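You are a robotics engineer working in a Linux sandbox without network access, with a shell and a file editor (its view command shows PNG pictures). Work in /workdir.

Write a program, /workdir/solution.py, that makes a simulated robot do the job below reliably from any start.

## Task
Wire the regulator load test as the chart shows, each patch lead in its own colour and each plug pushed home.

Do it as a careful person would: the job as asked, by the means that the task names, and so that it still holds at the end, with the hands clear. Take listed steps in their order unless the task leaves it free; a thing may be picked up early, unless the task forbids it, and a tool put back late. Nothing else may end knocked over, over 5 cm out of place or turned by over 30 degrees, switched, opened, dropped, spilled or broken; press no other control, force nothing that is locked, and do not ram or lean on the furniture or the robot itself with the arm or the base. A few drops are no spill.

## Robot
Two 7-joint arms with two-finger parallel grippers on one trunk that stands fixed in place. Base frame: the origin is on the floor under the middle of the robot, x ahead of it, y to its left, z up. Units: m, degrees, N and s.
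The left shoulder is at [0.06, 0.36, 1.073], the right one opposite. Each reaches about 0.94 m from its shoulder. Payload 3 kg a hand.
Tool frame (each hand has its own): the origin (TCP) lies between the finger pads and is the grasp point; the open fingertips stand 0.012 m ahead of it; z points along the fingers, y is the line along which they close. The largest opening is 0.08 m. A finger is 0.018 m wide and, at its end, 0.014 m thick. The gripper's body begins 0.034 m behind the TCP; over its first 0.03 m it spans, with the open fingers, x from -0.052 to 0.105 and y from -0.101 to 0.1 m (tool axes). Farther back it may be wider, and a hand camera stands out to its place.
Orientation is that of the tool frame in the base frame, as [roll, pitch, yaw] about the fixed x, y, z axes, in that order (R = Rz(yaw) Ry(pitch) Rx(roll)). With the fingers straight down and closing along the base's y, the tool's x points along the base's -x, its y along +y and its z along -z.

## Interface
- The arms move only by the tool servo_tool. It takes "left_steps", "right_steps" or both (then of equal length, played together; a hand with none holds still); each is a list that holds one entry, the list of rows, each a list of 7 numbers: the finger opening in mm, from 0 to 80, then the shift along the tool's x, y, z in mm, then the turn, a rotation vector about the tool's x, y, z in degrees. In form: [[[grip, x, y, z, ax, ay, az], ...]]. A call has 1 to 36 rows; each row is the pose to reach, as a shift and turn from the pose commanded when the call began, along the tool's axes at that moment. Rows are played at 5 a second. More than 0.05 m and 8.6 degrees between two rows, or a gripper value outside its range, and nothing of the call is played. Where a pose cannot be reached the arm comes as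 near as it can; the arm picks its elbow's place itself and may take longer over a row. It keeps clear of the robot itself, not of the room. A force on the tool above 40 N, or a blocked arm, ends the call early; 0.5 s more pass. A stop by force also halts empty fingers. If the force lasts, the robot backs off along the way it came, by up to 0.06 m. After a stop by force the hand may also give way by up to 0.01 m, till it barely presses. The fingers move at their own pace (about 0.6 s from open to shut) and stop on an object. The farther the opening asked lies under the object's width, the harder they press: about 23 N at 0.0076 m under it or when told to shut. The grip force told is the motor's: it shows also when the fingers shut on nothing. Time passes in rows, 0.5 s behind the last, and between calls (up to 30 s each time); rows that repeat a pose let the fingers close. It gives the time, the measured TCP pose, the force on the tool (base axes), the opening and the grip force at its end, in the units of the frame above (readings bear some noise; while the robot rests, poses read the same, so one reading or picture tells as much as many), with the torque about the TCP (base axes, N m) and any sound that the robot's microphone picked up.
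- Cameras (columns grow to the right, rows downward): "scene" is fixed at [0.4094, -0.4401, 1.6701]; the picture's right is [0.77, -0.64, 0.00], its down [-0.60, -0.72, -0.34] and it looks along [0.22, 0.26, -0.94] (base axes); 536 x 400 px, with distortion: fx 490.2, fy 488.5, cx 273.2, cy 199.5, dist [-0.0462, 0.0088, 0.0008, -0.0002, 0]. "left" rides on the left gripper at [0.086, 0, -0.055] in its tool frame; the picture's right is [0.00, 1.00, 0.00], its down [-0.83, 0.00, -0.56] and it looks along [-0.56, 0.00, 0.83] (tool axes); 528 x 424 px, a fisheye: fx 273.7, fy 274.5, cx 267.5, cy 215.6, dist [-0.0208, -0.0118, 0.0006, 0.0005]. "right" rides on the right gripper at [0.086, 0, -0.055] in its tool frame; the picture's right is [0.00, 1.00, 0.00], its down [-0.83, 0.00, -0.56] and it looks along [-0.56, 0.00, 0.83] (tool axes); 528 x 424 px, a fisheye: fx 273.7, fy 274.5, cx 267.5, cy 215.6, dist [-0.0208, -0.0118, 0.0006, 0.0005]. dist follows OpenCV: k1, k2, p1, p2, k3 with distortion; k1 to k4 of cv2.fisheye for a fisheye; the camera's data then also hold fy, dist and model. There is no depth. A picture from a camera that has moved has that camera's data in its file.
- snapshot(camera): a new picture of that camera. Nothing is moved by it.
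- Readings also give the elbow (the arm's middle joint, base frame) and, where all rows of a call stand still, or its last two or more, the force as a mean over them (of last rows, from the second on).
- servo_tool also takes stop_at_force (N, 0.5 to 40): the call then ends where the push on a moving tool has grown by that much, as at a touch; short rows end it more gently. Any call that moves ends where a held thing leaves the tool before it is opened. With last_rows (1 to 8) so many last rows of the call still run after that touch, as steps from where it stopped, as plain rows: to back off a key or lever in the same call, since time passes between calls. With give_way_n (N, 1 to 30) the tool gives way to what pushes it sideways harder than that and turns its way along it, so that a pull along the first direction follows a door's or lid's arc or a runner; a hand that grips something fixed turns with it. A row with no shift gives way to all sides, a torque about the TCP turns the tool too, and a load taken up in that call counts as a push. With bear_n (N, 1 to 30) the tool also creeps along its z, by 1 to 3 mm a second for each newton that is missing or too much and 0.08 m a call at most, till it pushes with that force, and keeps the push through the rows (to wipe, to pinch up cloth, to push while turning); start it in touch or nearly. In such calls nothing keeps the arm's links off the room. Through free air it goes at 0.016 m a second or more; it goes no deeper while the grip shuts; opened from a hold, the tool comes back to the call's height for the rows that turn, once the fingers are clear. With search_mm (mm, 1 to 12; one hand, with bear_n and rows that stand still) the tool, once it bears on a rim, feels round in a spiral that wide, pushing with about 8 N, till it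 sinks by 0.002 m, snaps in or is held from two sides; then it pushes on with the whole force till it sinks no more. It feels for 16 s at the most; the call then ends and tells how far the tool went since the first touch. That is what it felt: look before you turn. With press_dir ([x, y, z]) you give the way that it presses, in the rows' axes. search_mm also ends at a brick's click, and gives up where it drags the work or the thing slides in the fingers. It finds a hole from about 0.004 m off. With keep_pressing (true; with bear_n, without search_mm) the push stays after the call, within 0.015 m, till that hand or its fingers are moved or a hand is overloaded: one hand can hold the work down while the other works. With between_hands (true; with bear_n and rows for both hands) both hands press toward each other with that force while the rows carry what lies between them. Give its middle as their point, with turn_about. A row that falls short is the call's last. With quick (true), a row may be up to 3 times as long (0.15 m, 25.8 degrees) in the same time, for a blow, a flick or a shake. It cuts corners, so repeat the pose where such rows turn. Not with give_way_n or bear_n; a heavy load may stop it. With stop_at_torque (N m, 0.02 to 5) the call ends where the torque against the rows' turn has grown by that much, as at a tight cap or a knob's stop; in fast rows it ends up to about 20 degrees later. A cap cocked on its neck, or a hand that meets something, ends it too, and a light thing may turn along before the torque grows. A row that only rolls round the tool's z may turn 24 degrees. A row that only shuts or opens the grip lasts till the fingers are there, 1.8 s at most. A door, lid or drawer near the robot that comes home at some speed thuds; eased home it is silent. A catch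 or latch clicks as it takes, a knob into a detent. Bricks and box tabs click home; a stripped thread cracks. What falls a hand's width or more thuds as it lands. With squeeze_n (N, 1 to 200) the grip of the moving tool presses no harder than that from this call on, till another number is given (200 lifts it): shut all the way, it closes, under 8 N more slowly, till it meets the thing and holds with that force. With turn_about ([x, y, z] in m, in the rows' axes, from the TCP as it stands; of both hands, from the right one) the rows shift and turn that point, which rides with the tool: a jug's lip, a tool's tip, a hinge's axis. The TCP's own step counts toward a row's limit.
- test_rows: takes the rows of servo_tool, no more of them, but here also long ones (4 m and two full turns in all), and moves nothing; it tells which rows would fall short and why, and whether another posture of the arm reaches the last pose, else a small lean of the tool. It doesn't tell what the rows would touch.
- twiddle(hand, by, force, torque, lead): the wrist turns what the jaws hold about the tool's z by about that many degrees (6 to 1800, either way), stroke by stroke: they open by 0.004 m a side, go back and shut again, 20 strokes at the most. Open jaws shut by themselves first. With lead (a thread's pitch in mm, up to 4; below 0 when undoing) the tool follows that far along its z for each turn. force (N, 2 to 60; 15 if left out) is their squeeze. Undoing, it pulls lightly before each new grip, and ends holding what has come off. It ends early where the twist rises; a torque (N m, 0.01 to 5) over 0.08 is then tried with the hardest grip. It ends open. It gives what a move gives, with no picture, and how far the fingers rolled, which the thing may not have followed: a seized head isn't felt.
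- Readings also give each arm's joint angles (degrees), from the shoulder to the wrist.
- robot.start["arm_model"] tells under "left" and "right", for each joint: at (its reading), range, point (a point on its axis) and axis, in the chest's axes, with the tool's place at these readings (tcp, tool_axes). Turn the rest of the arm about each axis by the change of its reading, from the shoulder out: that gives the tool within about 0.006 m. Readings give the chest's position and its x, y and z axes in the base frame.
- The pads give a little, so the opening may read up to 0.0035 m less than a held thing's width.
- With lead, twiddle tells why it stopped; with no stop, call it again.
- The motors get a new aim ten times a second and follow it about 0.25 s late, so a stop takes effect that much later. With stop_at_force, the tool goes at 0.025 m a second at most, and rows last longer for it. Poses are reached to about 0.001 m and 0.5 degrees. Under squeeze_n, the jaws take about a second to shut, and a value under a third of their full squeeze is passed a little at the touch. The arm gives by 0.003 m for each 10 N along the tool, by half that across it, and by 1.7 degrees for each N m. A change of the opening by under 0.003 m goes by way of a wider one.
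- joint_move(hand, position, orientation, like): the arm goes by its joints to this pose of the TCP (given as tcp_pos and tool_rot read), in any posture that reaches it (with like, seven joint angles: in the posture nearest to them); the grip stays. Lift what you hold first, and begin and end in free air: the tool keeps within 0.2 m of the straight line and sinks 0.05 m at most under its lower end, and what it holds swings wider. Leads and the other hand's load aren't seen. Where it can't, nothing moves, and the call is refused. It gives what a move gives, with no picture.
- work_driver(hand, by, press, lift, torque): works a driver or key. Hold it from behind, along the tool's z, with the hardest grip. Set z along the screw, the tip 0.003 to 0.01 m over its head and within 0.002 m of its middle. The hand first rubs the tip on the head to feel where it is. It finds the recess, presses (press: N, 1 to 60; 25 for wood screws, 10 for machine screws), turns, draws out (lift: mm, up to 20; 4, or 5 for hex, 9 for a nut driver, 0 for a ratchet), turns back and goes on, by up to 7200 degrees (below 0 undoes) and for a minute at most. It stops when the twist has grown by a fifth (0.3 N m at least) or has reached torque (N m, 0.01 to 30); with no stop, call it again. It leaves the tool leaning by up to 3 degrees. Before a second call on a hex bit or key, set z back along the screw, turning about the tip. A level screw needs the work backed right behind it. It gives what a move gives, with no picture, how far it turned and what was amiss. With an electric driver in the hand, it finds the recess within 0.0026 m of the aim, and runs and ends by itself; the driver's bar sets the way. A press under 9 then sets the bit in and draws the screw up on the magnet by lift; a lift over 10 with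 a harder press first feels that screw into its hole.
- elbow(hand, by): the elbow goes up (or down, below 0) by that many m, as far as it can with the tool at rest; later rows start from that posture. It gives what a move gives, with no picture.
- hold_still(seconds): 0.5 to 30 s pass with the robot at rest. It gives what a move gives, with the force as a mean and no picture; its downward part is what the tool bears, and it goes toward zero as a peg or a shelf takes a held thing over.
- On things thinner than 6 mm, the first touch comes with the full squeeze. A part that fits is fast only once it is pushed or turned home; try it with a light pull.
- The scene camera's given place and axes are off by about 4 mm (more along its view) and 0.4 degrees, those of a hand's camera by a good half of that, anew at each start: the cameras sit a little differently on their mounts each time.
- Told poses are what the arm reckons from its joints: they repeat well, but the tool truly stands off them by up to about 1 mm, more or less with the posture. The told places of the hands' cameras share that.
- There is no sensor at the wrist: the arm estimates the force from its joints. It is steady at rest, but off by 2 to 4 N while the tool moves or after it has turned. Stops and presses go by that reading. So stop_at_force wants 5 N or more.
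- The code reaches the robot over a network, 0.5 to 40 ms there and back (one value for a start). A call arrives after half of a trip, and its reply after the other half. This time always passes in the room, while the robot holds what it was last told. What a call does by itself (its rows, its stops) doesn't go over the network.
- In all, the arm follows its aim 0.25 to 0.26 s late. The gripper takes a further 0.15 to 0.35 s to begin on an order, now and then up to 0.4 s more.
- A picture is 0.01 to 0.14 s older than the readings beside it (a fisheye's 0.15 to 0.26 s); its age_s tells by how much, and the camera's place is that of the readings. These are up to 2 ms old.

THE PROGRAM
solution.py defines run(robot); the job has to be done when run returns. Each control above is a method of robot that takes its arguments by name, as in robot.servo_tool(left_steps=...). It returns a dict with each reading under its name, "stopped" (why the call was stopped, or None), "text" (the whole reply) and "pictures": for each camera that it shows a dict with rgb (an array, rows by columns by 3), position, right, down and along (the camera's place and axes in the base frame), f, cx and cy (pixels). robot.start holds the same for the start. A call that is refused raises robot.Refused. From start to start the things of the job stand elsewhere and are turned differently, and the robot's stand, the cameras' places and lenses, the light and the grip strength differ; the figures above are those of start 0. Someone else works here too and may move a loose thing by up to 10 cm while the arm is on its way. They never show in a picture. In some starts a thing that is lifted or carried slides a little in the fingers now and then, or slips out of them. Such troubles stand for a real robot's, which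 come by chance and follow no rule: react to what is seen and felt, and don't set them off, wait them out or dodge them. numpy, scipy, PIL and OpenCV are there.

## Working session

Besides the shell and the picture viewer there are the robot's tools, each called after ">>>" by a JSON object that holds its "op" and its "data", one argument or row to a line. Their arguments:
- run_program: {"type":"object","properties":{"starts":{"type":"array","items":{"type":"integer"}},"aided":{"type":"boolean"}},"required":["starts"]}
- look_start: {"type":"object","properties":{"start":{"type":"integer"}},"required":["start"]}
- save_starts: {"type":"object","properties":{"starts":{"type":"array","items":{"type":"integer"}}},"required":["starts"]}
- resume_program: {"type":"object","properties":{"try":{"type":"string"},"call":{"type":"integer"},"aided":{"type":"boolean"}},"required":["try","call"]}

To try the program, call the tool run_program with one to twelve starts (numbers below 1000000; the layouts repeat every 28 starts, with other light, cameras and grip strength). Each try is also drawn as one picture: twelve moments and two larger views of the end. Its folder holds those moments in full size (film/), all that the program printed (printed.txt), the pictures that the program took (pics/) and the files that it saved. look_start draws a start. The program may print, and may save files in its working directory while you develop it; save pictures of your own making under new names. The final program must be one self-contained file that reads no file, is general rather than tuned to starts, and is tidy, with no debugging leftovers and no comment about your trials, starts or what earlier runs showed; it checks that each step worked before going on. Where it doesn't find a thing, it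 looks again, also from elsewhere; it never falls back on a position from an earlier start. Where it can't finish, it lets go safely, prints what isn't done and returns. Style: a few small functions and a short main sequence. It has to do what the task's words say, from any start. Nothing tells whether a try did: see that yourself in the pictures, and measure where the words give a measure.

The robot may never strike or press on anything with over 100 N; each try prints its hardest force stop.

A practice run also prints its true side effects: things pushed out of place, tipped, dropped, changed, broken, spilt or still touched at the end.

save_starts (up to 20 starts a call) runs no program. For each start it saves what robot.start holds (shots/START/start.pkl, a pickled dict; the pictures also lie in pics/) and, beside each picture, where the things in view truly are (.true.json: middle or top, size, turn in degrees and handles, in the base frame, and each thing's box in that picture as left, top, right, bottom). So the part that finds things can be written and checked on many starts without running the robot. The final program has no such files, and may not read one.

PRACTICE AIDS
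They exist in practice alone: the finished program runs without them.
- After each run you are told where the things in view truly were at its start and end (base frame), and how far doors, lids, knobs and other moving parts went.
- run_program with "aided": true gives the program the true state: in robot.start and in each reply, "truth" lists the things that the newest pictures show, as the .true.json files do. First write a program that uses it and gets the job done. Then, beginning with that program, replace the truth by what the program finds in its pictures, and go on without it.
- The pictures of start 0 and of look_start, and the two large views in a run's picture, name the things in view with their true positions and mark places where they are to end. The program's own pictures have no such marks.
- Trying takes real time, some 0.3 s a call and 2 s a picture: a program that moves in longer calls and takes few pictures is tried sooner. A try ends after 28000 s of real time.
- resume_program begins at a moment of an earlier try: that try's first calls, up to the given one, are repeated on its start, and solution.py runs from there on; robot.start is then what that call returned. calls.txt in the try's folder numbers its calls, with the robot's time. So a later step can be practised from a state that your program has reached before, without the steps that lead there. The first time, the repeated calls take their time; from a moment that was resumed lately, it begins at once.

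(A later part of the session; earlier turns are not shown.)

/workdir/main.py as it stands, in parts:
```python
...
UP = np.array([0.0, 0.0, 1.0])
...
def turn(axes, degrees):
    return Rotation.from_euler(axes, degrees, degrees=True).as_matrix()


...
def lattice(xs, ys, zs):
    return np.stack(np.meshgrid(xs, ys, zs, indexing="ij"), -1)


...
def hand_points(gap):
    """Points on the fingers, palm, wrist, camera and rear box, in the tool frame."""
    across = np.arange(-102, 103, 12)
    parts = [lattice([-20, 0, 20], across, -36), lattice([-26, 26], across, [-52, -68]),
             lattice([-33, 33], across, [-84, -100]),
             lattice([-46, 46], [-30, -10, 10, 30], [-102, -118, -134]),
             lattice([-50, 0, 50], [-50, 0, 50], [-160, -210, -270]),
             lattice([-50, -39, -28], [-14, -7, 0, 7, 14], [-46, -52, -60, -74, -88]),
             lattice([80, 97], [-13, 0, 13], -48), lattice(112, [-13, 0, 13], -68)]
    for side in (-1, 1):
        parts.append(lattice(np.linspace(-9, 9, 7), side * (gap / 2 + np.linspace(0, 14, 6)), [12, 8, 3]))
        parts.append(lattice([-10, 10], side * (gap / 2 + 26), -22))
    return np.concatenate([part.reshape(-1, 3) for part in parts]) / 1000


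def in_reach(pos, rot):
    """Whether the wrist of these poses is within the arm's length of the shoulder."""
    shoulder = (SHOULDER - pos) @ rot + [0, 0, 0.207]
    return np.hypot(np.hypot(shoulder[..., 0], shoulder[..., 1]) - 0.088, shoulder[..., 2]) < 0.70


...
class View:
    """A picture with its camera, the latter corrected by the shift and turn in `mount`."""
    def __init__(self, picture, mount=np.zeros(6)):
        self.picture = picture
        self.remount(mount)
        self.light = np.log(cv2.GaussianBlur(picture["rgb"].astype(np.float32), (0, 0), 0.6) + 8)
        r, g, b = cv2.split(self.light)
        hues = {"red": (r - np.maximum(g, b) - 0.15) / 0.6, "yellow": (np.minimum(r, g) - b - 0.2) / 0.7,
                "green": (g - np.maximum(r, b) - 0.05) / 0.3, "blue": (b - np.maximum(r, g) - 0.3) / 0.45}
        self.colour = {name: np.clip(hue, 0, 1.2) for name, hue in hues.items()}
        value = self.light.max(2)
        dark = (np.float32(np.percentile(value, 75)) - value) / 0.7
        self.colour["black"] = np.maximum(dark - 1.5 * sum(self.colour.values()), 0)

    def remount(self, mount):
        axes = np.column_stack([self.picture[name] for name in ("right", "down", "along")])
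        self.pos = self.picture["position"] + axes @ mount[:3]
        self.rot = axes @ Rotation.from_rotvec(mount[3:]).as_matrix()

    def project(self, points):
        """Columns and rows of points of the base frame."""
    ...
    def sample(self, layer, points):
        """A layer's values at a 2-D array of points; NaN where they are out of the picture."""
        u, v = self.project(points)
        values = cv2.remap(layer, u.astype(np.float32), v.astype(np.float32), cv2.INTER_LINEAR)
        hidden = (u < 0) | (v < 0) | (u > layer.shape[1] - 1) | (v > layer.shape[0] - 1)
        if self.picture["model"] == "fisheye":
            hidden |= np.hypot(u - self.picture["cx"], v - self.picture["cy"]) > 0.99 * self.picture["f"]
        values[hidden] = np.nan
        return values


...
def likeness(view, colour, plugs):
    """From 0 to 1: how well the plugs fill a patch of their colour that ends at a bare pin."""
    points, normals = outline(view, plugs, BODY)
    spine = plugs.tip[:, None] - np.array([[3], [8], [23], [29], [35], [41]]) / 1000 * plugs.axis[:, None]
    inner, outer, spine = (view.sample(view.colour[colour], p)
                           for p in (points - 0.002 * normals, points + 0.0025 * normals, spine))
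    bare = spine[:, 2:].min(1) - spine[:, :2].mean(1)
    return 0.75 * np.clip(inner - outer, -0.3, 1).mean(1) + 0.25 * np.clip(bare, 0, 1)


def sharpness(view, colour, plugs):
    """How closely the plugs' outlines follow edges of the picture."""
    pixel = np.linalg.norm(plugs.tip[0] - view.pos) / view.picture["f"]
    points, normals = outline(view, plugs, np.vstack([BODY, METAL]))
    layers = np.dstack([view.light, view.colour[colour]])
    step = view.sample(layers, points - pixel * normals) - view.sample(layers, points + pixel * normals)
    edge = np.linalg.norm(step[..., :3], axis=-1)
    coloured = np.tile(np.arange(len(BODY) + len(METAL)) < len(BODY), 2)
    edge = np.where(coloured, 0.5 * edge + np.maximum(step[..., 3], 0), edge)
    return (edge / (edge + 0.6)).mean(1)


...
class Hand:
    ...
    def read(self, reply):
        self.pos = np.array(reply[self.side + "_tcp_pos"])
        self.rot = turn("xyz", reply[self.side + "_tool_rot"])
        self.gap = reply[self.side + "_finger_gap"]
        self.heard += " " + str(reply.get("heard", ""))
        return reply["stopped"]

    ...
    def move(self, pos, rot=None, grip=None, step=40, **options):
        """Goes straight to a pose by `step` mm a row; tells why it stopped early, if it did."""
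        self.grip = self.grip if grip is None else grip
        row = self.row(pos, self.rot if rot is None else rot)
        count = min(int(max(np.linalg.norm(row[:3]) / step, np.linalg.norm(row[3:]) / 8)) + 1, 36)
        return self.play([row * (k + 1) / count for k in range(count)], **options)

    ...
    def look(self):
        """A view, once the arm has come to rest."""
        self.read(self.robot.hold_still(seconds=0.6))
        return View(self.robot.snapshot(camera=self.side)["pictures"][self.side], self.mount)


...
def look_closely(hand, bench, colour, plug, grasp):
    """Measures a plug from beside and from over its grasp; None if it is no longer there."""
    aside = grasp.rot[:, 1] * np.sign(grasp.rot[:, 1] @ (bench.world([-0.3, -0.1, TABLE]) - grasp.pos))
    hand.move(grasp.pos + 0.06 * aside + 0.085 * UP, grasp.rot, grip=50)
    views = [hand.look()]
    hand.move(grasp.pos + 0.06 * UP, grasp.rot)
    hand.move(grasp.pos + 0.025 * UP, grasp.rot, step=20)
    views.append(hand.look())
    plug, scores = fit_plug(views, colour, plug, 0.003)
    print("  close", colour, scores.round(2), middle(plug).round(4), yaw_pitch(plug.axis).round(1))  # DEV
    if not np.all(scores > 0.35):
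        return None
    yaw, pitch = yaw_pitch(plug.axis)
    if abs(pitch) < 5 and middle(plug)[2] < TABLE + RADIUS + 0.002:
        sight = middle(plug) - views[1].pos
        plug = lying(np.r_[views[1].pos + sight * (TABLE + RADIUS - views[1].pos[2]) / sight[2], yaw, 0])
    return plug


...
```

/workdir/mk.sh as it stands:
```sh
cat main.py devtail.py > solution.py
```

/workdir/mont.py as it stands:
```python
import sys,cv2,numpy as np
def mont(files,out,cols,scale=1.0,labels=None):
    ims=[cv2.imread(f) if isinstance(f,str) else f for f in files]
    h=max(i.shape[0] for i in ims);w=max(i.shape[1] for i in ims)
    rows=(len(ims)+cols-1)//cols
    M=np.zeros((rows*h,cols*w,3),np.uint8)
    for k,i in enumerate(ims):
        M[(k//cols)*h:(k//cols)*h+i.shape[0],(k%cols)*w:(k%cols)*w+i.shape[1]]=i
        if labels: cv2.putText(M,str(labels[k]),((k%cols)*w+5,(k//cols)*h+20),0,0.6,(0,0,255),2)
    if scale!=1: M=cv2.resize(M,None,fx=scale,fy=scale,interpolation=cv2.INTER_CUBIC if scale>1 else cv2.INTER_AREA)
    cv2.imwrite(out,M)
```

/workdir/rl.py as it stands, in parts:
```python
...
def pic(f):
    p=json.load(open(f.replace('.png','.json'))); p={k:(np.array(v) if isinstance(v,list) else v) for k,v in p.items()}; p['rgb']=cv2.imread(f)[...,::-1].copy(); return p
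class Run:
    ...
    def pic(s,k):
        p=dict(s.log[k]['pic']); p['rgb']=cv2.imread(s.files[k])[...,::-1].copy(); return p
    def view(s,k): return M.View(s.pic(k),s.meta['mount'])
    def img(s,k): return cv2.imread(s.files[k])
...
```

View /workdir/v/a.png

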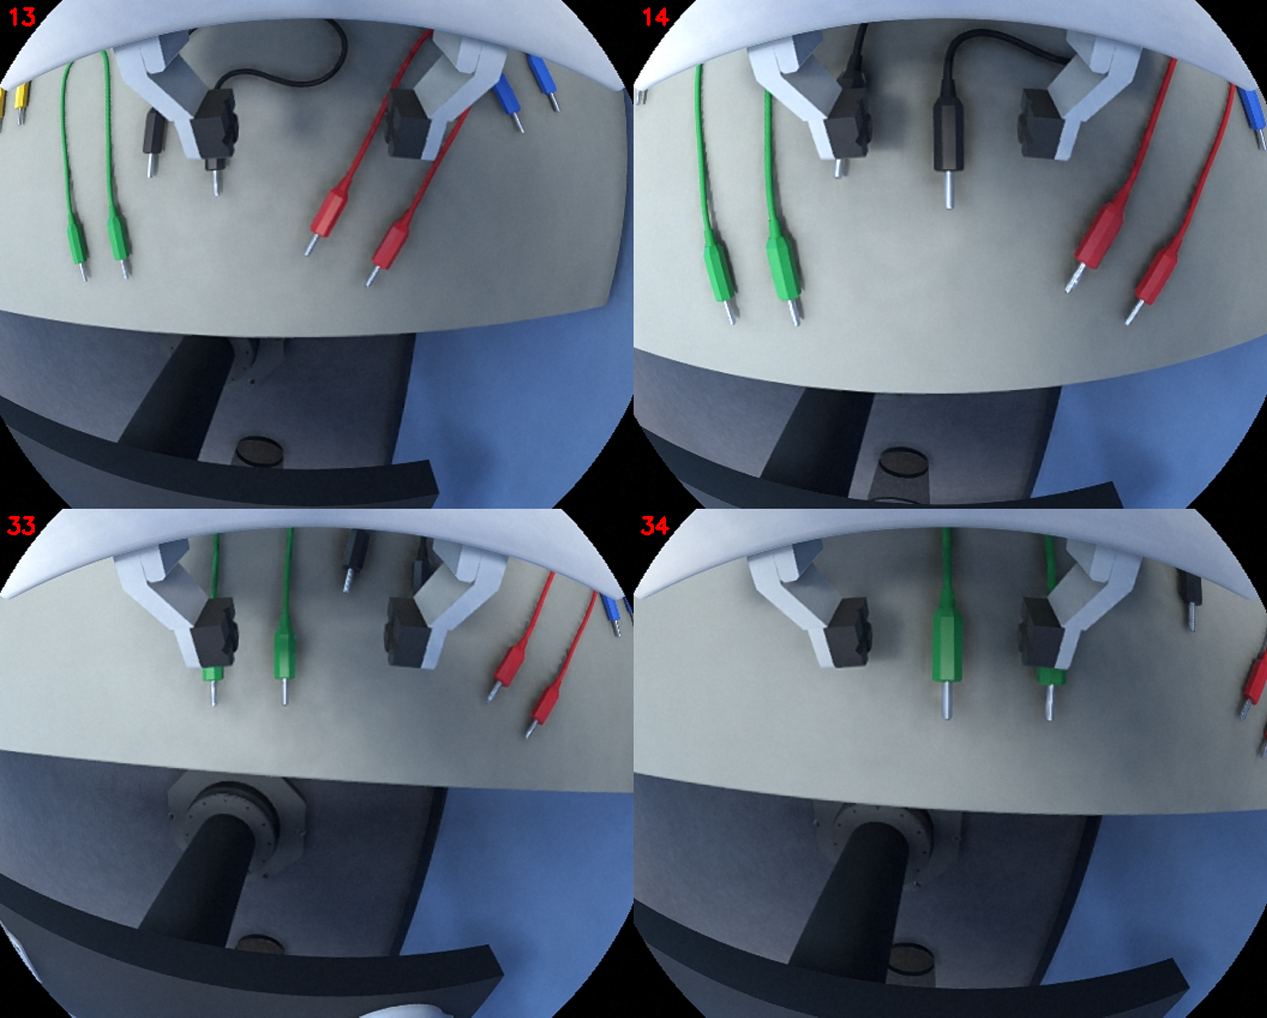

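```bash
cd /workdir && python3 - <<'E'
s=open('main.py').read()
s=s.replace('''        self.picture = picture
        self.remount(mount)
''','''        self.picture = picture
        self.remount(mount)
        rows, cols = np.indices(picture["rgb"].shape[:2])
        self.hidden = np.uint8(np.hypot(cols - picture["cx"], rows - picture["cy"]) > 0.99 * picture["f"])
''')
s=s.replace('''        u, v = self.project(points)
        values = cv2.remap(layer, u.astype(np.float32), v.astype(np.float32), cv2.INTER_LINEAR)
        hidden = (u < 0) | (v < 0) | (u > layer.shape[1] - 1) | (v > layer.shape[0] - 1)
        if self.picture["model"] == "fisheye":
            hidden |= np.hypot(u - self.picture["cx"], v - self.picture["cy"]) > 0.99 * self.picture["f"]
        values[hidden] = np.nan
        return values
''','''        u, v = np.float32(self.project(points))
        values = cv2.remap(layer, u, v, cv2.INTER_LINEAR, borderMode=cv2.BORDER_REPLICATE)
        values[cv2.remap(self.hidden, u, v, cv2.INTER_NEAREST, borderValue=1) > 0] = np.nan
        return values

    def hide(self, corners):
        """Marks what lies behind a convex part of the hand as unseen."""
        pixels = np.column_stack(self.project(corners.reshape(-1, 3))).astype(np.int32)
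        cv2.fillConvexPoly(self.hidden, cv2.convexHull(pixels), 1)
''')
s=s.replace("NaN where they are out of the picture.","NaN where they are unseen.")
s=s.replace('''        return View(self.robot.snapshot(camera=self.side)["pictures"][self.side], self.mount)
''','''        view = View(self.robot.snapshot(camera=self.side)["pictures"][self.side], self.mount)
        for part in parts_in_view(self.gap * 1000):
            view.hide(self.pos + part @ self.rot.T)
        return view
''')
s=s.replace('''def in_reach(pos, rot):''','''def parts_in_view(gap):
    """The corners of convex pieces of the palm and fingers, in the tool frame."""
    parts = [lattice([-40, 23], [y, y + 10], [-33, -60]) for y in range(-110, 110, 10)]
    for side, ys, zs in product((-1, 1), [None], [None]):
        for corners in ([(0, 13), (13, 13), (0, -8), (17, -8)], [(6, -8), (17, -8), (6, -34), (32, -34), (32, -20)]):
            parts.append(np.array([(x, side * (gap / 2 + y), z) for x in (-10, 10) for y, z in corners]))
    return [part / 1000 for part in parts]


def in_reach(pos, rot):''').replace("for side, ys, zs in product((-1, 1), [None], [None]):","for side in (-1, 1):")
s=s.replace("hand.move(grasp.pos + 0.06 * aside + 0.085 * UP, grasp.rot, grip=50)","hand.move(grasp.pos + 0.1 * aside + 0.085 * UP, grasp.rot, grip=0)")
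s=s.replace("    hand.move(grasp.pos + 0.06 * UP, grasp.rot)\n","    hand.move(grasp.pos + 0.07 * UP, grasp.rot, grip=50)\n")
open('main.py','w').write(s)
s=open('rl.py').read()
s=s.replace("    def view(s,k): return M.View(s.pic(k),s.meta['mount'])","""    def pose(s,k): return np.array(s.log[k]['pos']),M.turn('xyz',s.log[k]['rot'])
    def view(s,k):
        v=M.View(s.pic(k),s.meta['mount']); p,R=s.pose(k)
        for part in M.parts_in_view(s.log[k]['gap']*1000): v.hide(p+part@R.T)
        return v""")
open('rl.py','w').write(s)
E
python3 - <<'E'
from rl import *
r=Run(8); ims=[]
for k in [1,33]:
    v=r.view(k); im=cv2.resize(r.img(k),None,fx=1.5,fy=1.5); h=cv2.resize(v.hidden,None,fx=1.5,fy=1.5,interpolation=0)
    im[cv2.morphologyEx(h,cv2.MORPH_GRADIENT,np.ones((2,2)))>0]=(0,0,255); ims.append(im[::-1,::-1][:300].copy())
mont(ims,'v/a.png',1,1.3)
E
```

```text
(no output)
```

View /workdir/v/a.png

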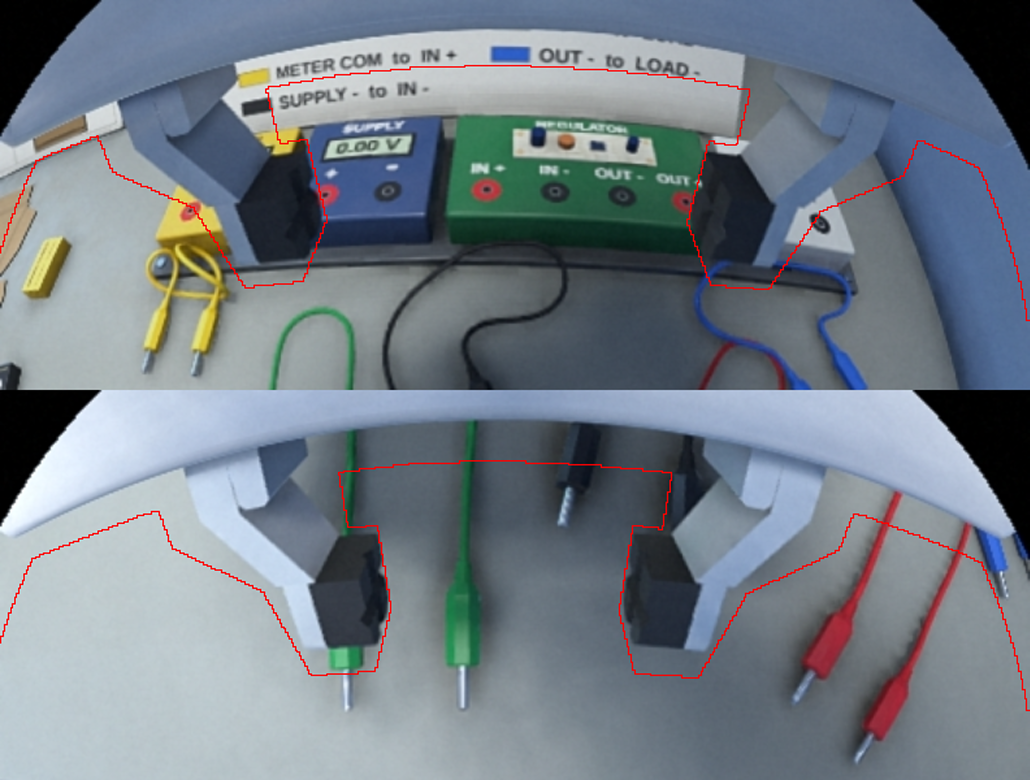

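```bash
cd /workdir && python3 - <<'E'
s=open('main.py').read()
s=s.replace("lattice([-40, 23], [y, y + 10], [-33, -60]) for y in range(-110, 110, 10)","lattice([-40, 19], [y, y + 10], [-36, -60]) for y in range(-100, 100, 10)")
s=s.replace("([(0, 13), (13, 13), (0, -8), (17, -8)], [(6, -8), (17, -8), (6, -34), (32, -34), (32, -20)])","([(0, 10), (12, 10), (0, -9), (14, -9)], [(4, -9), (14, -9), (8, -36), (27, -36), (27, -26)])")
s=s.replace("for x in (-10, 10) for y, z in corners","for x in (-9, 9) for y, z in corners")
# the held plug is fitted with the fingers' parts left out
s=s.replace('''    return (edge / (edge + 0.6)).mean(1)
''','''    return np.nan_to_num(edge / (edge + 0.6), nan=0.45).mean(1)
''')
s=s.replace('''    bare = spine[:, 2:].min(1) - spine[:, :2].mean(1)
    return 0.75 * np.clip(inner - outer, -0.3, 1).mean(1) + 0.25 * np.clip(bare, 0, 1)
''','''    bare = spine[:, 2:].min(1) - spine[:, :2].mean(1)
    return 0.75 * np.clip(np.nan_to_num(inner - outer, nan=0.5), -0.3, 1).mean(1) + 0.25 * np.clip(bare, 0, 1)
''')
open('main.py','w').write(s)
E
sh mk.sh; python3 - <<'E'
from rl import *
r=Run(8); ims=[]
for k in [1,33]:
    v=r.view(k); im=cv2.resize(r.img(k),None,fx=1.5,fy=1.5); h=cv2.resize(v.hidden,None,fx=1.5,fy=1.5,interpolation=0)
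    im[cv2.morphologyEx(h,cv2.MORPH_GRADIENT,np.ones((2,2)))>0]=(0,0,255); ims.append(im[::-1,::-1][:240].copy())
mont(ims,'v/a.png',1,1)
E
```

```text
(no output)
```

View /workdir/v/a.png

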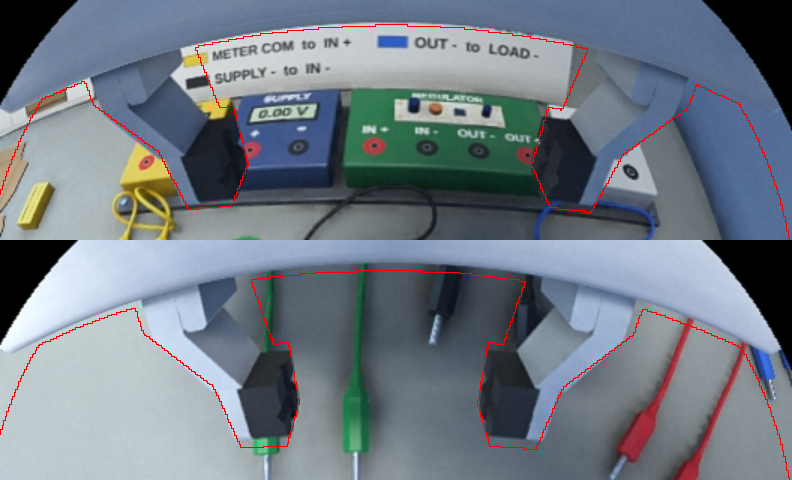

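>>> {"op": "run_program", "data": {
  "starts": [0],
  "aided": true
}}

```text
start 0: the program ran to its end; ended at 720 s after 660 calls; force stops 0; side effects: none; picture: runs/009_start0/film.png
truly, at the start (base frame, m): yellow patch lead middle [0.675, -0.072, 0.767]; yellow patch plug middle [0.636, -0.048, 0.756], turned -93.0 degrees; yellow patch plug middle [0.634, -0.092, 0.756], turned -92.0 degrees; green patch lead middle [0.593, -0.174, 0.753]; green patch plug middle [0.497, -0.157, 0.756], turned -86.0 degrees; green patch plug middle [0.5, -0.201, 0.756], turned -86.0 degrees; black patch lead middle [0.655, -0.264, 0.757]; black patch plug middle [0.571, -0.237, 0.756], turned -65.0 degrees; black patch plug middle [0.589, -0.277, 0.756], turned -65.0 degrees; red patch lead middle [0.584, -0.413, 0.753]; red patch plug middle [0.512, -0.347, 0.756], turned -119.0 degrees; red patch plug middle [0.491, -0.386, 0.756], turned -119.0 degrees; blue patch lead middle [0.668, -0.459, 0.759]; blue patch plug middle [0.595, -0.471, 0.756], turned -60.0 degrees; blue patch plug middle [0.617, -0.509, 0.756], turned -60.0 degrees; logic analyser middle [0.59, 0.13, 0.758], turned 7.0 degrees
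truly, at the end (base frame, m): yellow patch lead middle [0.7, -0.125, 0.82]; yellow patch plug middle [0.714, -0.11, 0.799], turned -91.0 degrees; yellow patch plug middle [0.675, -0.126, 0.769], turned -91.0 degrees; green patch lead middle [0.718, -0.402, 0.822]; green patch plug middle [0.714, -0.391, 0.799], turned -90.0 degrees; green patch plug middle [0.714, -0.45, 0.799], turned 44.0 degrees; black patch lead middle [0.694, -0.328, 0.796]; black patch plug middle [0.578, -0.326, 0.757], turned -69.0 degrees; black patch plug middle [0.714, -0.311, 0.799], turned -90.0 degrees; red patch lead middle [0.739, -0.126, 0.884]; red patch plug middle [0.714, -0.07, 0.799], turned -90.0 degrees; red patch plug middle [0.714, -0.172, 0.799], turned -89.0 degrees; blue patch lead middle [0.693, -0.478, 0.813]; blue patch plug middle [0.639, -0.524, 0.756], turned -31.0 degrees; blue patch plug middle [0.714, -0.49, 0.799], turned -91.0 degrees; wiring chart middle [0.921, -0.253, 0.883], turned -90.0 degrees
truly, parts that move: brown kit box left front ear turns from 90 (shut) to 0 (open) degrees: -0 at the start, -0 to -0 on the way, -0 at the end
Not done: the black lead isn't plugged into SUPPLY -.
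Not done: the blue lead isn't plugged into OUT -.
Not done: the yellow lead isn't plugged into IN +.
SUM cpu 62 calls 660 pics 112
```

```bash
cd /workdir; cat > lg.sh <<'E'
d=$(ls -d runs/$(printf %03d $1)_* | tail -1)
awk '/ snap [0-9]/{s=$3} !/^    #/ && !/cand /{print "["s"]" $0}' $d/log.txt | sed 's/np.float64//g; s/\(\.[0-9][0-9][0-9][0-9]\)[0-9]*/\1/g; s/  */ /g' | cut -c1-170
E
sh lg.sh 9 | grep -v "TRUE far" | head -150
```

```text
[6]calib 15 [ 5.38 0.35 -0.28 -4.87 0.56 -0.68 0.4 1.31 -0.38 -2.94] 0.91 [ 0.7143 -0.2806]
[8]black ranked [((2.0), 0), ((2.0), 1)]
[8] grasp 2.0 [ 0.5919 -0.2759 0.7655] 20 91
[10] close black [0.98 0.77] [ 0.5924 -0.2756 0.7553] [24.5 0. ]
[10] TRUE close black err [0.9 0.3 0. ] pitch 0.0 true 0 yaw 24.5 true 25
[10] grasp 2.0 [ 0.5917 -0.2758 0.7655] 20 90
[10] lay [ 0.557 -0.279 0.767] [-180. 0. -180.]
[10]== black IN - False
[12]black ranked [((0.0), 0), ((0.0), 1)]
[12] grasp 0.0 [ 0.5652 -0.2783 0.7645] 22 40
[14] close black [0.87 0.93] [ 0.5593 -0.2778 0.7554] [ 0. -0.4]
[14] TRUE close black err [1.3 0.2 0. ] pitch 0.0 true 0 yaw 0.0 true 0
[14] grasp 0.0 [ 0.5653 -0.2778 0.7646] 22 40
[15] held fit [[2.0, 1.3, 1.8, 1.2], [2.0, 1.4, 2.3, 1.2]] [0.618 0.618]
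[15] TRUE prior black err [-0.2 -0.1 2. ] pitch 89.7 true 89 yaw 14.4 true 1
[15] TRUE held black err [ 0.9 -0.1 -0. ] pitch 87.9 true 89 yaw 2.1 true 1
[15] depth 1.9
[15] searched 10.6
[15] pushed 16.2 snap [ 0.8 -0.6 -16.2]
[15]== black IN - True
[17]black ranked [((2.0), 0)]
[17] grasp 2.0 [ 0.618 -0.2878 0.7655] 20 89
[19] close black [0.96 0.76] [ 0.6191 -0.2875 0.7554] [-24.5 2.1]
[19] TRUE close black err [ 1.8 0.6 -1. ] pitch 0.0 true 3 yaw -24.5 true -28
[19] grasp 2.0 [ 0.6186 -0.2872 0.7655] 20 90
[19] lay [ 0.522 -0.303 0.767] [-180. 0. -180.]
[19]== black SUPPLY - False
[21]black ranked [((2.0), 0)]
[21] grasp 2.0 [ 0.5997 -0.328 0.7655] 20 91
[23] close black [0.82 0.76] [ 0.5995 -0.3277 0.7559] [25.5 -0.2]
[23] TRUE close black err [0.6 0.4 0. ] pitch 0.0 true 0 yaw 25.5 true 26
[23] grasp 2.0 [ 0.5994 -0.3278 0.7655] 20 90
[23] lay [ 0.522 -0.303 0.767] [-180. 0. -180.]
[23]== black SUPPLY - False
[25]black ranked [((2.0), 0)]
[25] grasp 2.0 [ 0.5621 -0.3126 0.7655] 20 91
[27] close black [0.95 0.63] [ 0.5626 -0.3124 0.7553] [ 4.2 -0.1]
[27] TRUE close black err [1. 0.4 0. ] pitch 0.0 true 0 yaw 4.2 true 5
[27] grasp 2.0 [ 0.562 -0.3125 0.7655] 20 90
[27] lay [ 0.523 -0.303 0.766] [-180. 0. -180.]
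[27]== black SUPPLY - False
[29]black ranked [((2.0), 0)]
[29] grasp 2.0 [ 0.5795 -0.3162 0.7655] 20 91
[31] close black [0.92 0.64] [ 0.5794 -0.3161 0.7561] [17.4 -0.4]
[31] TRUE close black err [0.6 0.3 0. ] pitch 0.0 true 0 yaw 17.4 true 18
[31] grasp 2.0 [ 0.5795 -0.3161 0.7655] 20 90
[31] lay [ 0.522 -0.303 0.767] [-180. -0. -180.]
[31]== black SUPPLY - False
[33]green ranked [((0.0), 0), ((0.0), 1)]
[33] grasp 0.0 [ 0.5062 -0.1565 0.7645] 22 40
[35] close green [1. 0.97] [ 0.4999 -0.1564 0.7554] [ 4.1 -0.1]
[35] TRUE close green err [0.9 0.4 0. ] pitch 0.0 true 0 yaw 4.1 true 4
[35] grasp 0.0 [ 0.5059 -0.156 0.7646] 22 40
[36] held fit [[0.9, 0.1, -4.2, 0.4], [0.9, 0.2, -4.1, 0.4]] [0.534 0.534]
[36] TRUE prior green err [0.2 0.5 1.5] pitch 89.9 true 88 yaw 89.6 true -1
[36] TRUE held green err [0.7 0.5 0.5] pitch 85.8 true 88 yaw 178.7 true -1
[36] depth 0.6
[36] searched 8.1
[36] pushed 11.9 [ 4.3 -0.5 -11.9]
[37] held fit [[-0.4, 1.7, 1.2, 1.1], [-0.5, 1.4, 0.9, 1.1]] [0.49 0.49]
[37] TRUE prior green err [ 0.5 -0. -0.8] pitch 89.2 true 87 yaw -23.7 true 0
[37] TRUE held green err [ 2.1 -0. -0.4] pitch 88.1 true 87 yaw -9.6 true 0
[37] depth 1.5
[37] searched 10.9
[37] pushed 15.9 snap [ 1.6 -0.5 -15.9]
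[37]== green OUT + True
[39]green ranked [((0.0), 0)]
[39] grasp 0.0 [ 0.5581 -0.2898 0.7652] 22 40
[41] close green [1. 0.93] [ 0.5547 -0.2853 0.7576] [-47.1 8. ]
[41] TRUE close green err [ 1.4 0.2 -0.7] pitch 8.0 true 9 yaw -47.1 true 124
[41] grasp 0.0 [ 0.5581 -0.2889 0.7653] 22 40
[42] held fit [[1.0, 2.2, 0.4, 0.9], [1.0, 2.3, 0.6, 0.9]] [0.567 0.568]
[42] TRUE prior green err [0.9 0.4 0.6] pitch 89.9 true 88 yaw -0.0 true 134
[42] TRUE held green err [ 3.2 0.4 -0.4] pitch 89.3 true 88 yaw -0.0 true 134
[42] depth 5.9
[42] pushed 16.2 snap [ 1.5 0.5 -16.2]
[42]== green LOAD + True
[44]blue ranked [((2.0), 0), ((2.2800), 1)]
[44] grasp 2.0 [ 0.62 -0.5072 0.7655] 20 91
[46] close blue [1. 1.] [ 0.6192 -0.507 0.7561] [29.3 -0.4]
[46] TRUE close blue err [0.5 1.1 0. ] pitch 0.0 true 0 yaw 29.3 true 30
[46] grasp 2.0 [ 0.6192 -0.5069 0.7655] 20 90
[46] lay [ 0.558 -0.531 0.766] [-180. 0. -180.]
[46]== blue LOAD - False
[48]blue ranked [((0.0), 0), ((2.0), 1)]
[48] grasp 0.0 [ 0.565 -0.5303 0.7646] 22 40
[50] close blue [0.98 0.94] [ 0.5593 -0.5295 0.7566] [-2.2 2.1]
[50] TRUE close blue err [1.3 0.5 0. ] pitch 0.0 true 0 yaw -2.2 true -2
[50] grasp 0.0 [ 0.5653 -0.5298 0.7646] 22 40
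[51] held fit [[1.3, 0.7, -0.3, 1.4], [1.3, 0.9, -0.8, 1.3]] [0.488 0.489]
[51] TRUE prior blue err [-0.2 -0.4 1.1] pitch 89.9 true 88 yaw -90.1 true -1
[51] TRUE held blue err [ 0.8 -0.4 -0.2] pitch 89.2 true 88 yaw -174.4 true -1
[51] depth 6.0
[51] pushed 15.9 snap [ 1. 0.6 -15.9]
[51]== blue LOAD - True
[53]blue ranked [((2.32), 0)]
[53] grasp 2.32 [ 0.6353 -0.469 0.7672] 20 74
[55] close blue [0.94 1. ] [ 0.6273 -0.4685 0.7607] [ 3.2 16.3]
[55] TRUE close blue err [1.4 1.4 1.2] pitch 16.3 true 16 yaw 3.2 true -1
[55] grasp 2.32 [ 0.635 -0.4681 0.768 ] 20 74
[55] lay [ 0.531 -0.483 0.765] [-180. -16. -180.]
[55]== blue OUT - False
[57]blue ranked [((0.2806), 0)]
[57] grasp 0.28 [ 0.5869 -0.4833 0.7663] 22 40
[59] close blue [0.96 0.86] [ 0.5828 -0.4834 0.7585] [ 7.7 13. ]
[59] TRUE close blue err [0.9 0.4 0.1] pitch 13.0 true 11 yaw 7.7 true 7
[59] grasp 0.27 [ 0.587 -0.4828 0.7667] 22 40
[60] held fit [[-2.2, 3.9, 5.0, 0.9], [-2.3, 4.1, 5.3, 0.9]] [0.533 0.534]
[60] TRUE prior blue err [-2. 0.2 -3.2] pitch 89.5 true 81 yaw 150.7 true -2
[60] TRUE held blue err [ 1.7 0.2 -0.9] pitch 85.1 true 81 yaw 2.4 true -2
[60] depth 1.2
[60] searched 6.5
[60] pushed 11.4 [ 3.8 -0.4 -11.4]
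[61] held fit [[-1.6, 0.5, 1.1, 0.8], [-1.6, 0.5, 1.5, 0.8]] [0.57 0.569]
[61] TRUE prior blue err [ 1. 0.3 -1.7] pitch 85.1 true 85 yaw 0.1 true 1
[61] TRUE held blue err [ 1.5 0.3 -0.1] pitch 84.0 true 85 yaw 0.1 true 1
[61] lay [ 0.523 -0.483 0.768] [-180. -44. -180.]
[61]== blue OUT - False
[63]blue ranked [((2.0), 0)]
[63] grasp 2.0 [ 0.597 -0.4893 0.7655] 20 92
[65] close blue [1. 0.98] [ 0.5967 -0.4886 0.7563] [23.8 -0.5]
[65] TRUE close blue err [ 1.2 0.7 -1. ] pitch 0.0 true 0 yaw 23.8 true 24
[65] grasp 2.0 [ 0.597 -0.4885 0.7655] 20 90
[65] lay [ 0.522 -0.495 0.766] [-180. -0. -180.]
[65]== blue OUT - False
[67]blue ranked [((2.0), 0)]
[67] grasp 2.0 [ 0.6242 -0.5061 0.7655] 20 94
[69] close blue [0.99 0.99] [ 0.6237 -0.5063 0.7568] [45.4 -0.8]
[69] TRUE close blue err [ 0.8 0.8 -1. ] pitch 0.0 true 0 yaw 45.4 true 45
[69] grasp 2.0 [ 0.6243 -0.5058 0.7655] 20 90
[69] lay [ 0.522 -0.495 0.767] [-180. -0. -180.]
[69]== blue OUT - False
[71]red ranked [((0.0), 0), ((0.0), 1)]
[71] grasp 0.0 [ 0.5203 -0.3513 0.7645] 22 40
[73] close red [1. 0.93] [ 0.5152 -0.3474 0.7554] [-29.2 0.3]
[73] TRUE close red err [1.5 0.5 0. ] pitch 0.0 true 0 yaw -29.2 true -29
[73] grasp 0.0 [ 0.5204 -0.3504 0.7646] 22 40
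[74] held fit [[0.9, 0.4, 3.0, 0.9], [0.9, 0.5, 2.8, 0.9]] [0.558 0.558]
[74] TRUE prior red err [-0.3 0.2 0.7] pitch 89.7 true 88 yaw 14.4 true 0
[74] TRUE held red err [-0.2 0.2 -0.2] pitch 86.7 true 88 yaw 1.4 true 0
[74] depth 2.0
[74] searched 10.9
[74] pushed 16.2 snap [ -0.3 0.6 -16.2]
[74]== red METER A True
[76]red ranked [((2.0), 0)]
[76] grasp 2.0 [ 0.6144 -0.2042 0.766 ] 20 72
[78] close red [0.94 0.9 ] [ 0.6157 -0.2039 0.7595] [28. 15.2]
[78] TRUE close red err [ 1. 1.2 -0.1] pitch 15.2 true 16 yaw 28.0 true 39
[78] grasp 2.0 [ 0.6157 -0.2039 0.7655] 20 75
[78] lay [ 0.56 -0.194 0.765] [-180. -15. -150.]
```

```bash
cd /workdir && sh lg.sh 9 | grep -v "TRUE far\|TRUE prior" | sed -n '140,230p'; python3 rl.py 9 16,20,24,38,52,56,62,66,75,96,104,110 4 0.75
```

```text
[78] TRUE close red err [ 1. 1.2 -0.1] pitch 15.2 true 16 yaw 28.0 true 39
[78] grasp 2.0 [ 0.6157 -0.2039 0.7655] 20 75
[78] lay [ 0.56 -0.194 0.765] [-180. -15. -150.]
[78]== red SUPPLY + False
[80]red ranked [((0.0), 0)]
[80] grasp 0.0 [ 0.5819 -0.1843 0.7648] 22 40
[82] close red [1. 0.99] [ 0.5758 -0.185 0.7579] [13.4 5.9]
[82] TRUE close red err [ 0.9 0.5 -0.3] pitch 5.9 true 7 yaw 13.4 true 16
[82] grasp 0.0 [ 0.5809 -0.1838 0.7655] 22 40
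[83] held fit [[-1.3, 0.9, 1.8, 1.0], [-1.3, 0.9, 1.8, 1.0]] [0.522 0.529]
[83] TRUE held red err [-0.9 -0.3 -0.2] pitch 88.0 true 81 yaw 0.2 true 0
[83] depth 5.8
[83] pushed 13.3 [ 1.7 -1.3 -13.3]
[84] held fit [[-2.1, 3.2, -2.3, 0.5], [-2.1, 3.1, -2.3, 0.5]] [0.54 0.54]
[84] TRUE held red err [ 2.8 0.1 -0.1] pitch 89.8 true 86 yaw -179.8 true 0
[84] depth 0.2
[84] searched 9.3
[84] pushed 15.7 snap [ 4.2 -1.7 -15.7]
[84]== red SUPPLY + True
[86]yellow ranked [((2.0), 0), ((2.0), 1)]
[86] grasp 2.0 [ 0.6395 -0.0482 0.7655] 20 93
[88] close yellow [0.99 0.94] [ 0.6398 -0.0477 0.7555] [-2.7 -0.8]
[88] TRUE close yellow err [1.4 0.4 0. ] pitch 0.0 true 0 yaw -2.7 true -3
[88] grasp 2.0 [ 0.6394 -0.0477 0.7655] 20 90
[88] lay [ 0.534 -0.051 0.766] [-180. -0. -180.]
[88]== yellow METER COM False
[90]yellow ranked [((2.0), 0), ((2.0), 1)]
[90] grasp 2.0 [ 0.5785 -0.0982 0.7655] 20 89
[92] close yellow [0.86 0.93] [ 0.5789 -0.0981 0.7561] [45.7 0.6]
[92] TRUE close yellow err [1.6 0.6 0. ] pitch 0.0 true 0 yaw 45.7 true 46
[92] grasp 2.0 [ 0.579 -0.098 0.7655] 20 90
[92] lay [ 0.534 -0.111 0.767] [180. 0. 165.]
[92]== yellow IN + False
[94]yellow ranked [((2.1250), 0), ((2.2083), 1)]
[94] grasp 2.13 [ 0.5465 -0.0787 0.7655] 20 92
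[96] close yellow [0.99 0.95] [ 0.5468 -0.078 0.7553] [-26.4 -1.4]
[96] TRUE close yellow err [1.4 1.2 0. ] pitch 0.0 true 0 yaw -26.4 true -27
[96] grasp 2.25 [ 0.5462 -0.0776 0.7655] 20 90
[96] lay [ 0.523 -0.063 0.766] [-180. -0. -180.]
[96]== yellow METER COM False
[98]yellow ranked [((2.0), 0), ((0.0), 1)]
[98] grasp 0.0 [ 0.5292 -0.062 0.7646] 22 40
[100] close yellow [1. 0.99] [ 0.523 -0.0613 0.7555] [2. 0.6]
[100] TRUE close yellow err [0.9 0.6 0. ] pitch 0.0 true 0 yaw 2.0 true 2
[100] grasp 0.0 [ 0.5289 -0.0611 0.7646] 22 40
[101] held fit [[1.5, 1.5, 2.6, 1.0], [1.5, 1.5, 2.4, 1.0]] [0.542 0.542]
[101] TRUE held yellow err [ 1.8 -0.5 -0. ] pitch 87.5 true 89 yaw 1.7 true -1
[101] depth 6.0
[101] pushed 16.7 snap [ 0.3 0.6 -16.7]
[101]== yellow METER COM True
[103]yellow ranked []
[105]yellow ranked []
[107]yellow ranked []
[109]yellow ranked []
[110]Not done: the black lead isn't plugged into SUPPLY -.
[110]Not done: the blue lead isn't plugged into OUT -.
[110]Not done: the yellow lead isn't plugged into IN +.
[111]SUM cpu 62 calls 660 pics 112
runs/009_start0 112 112
```

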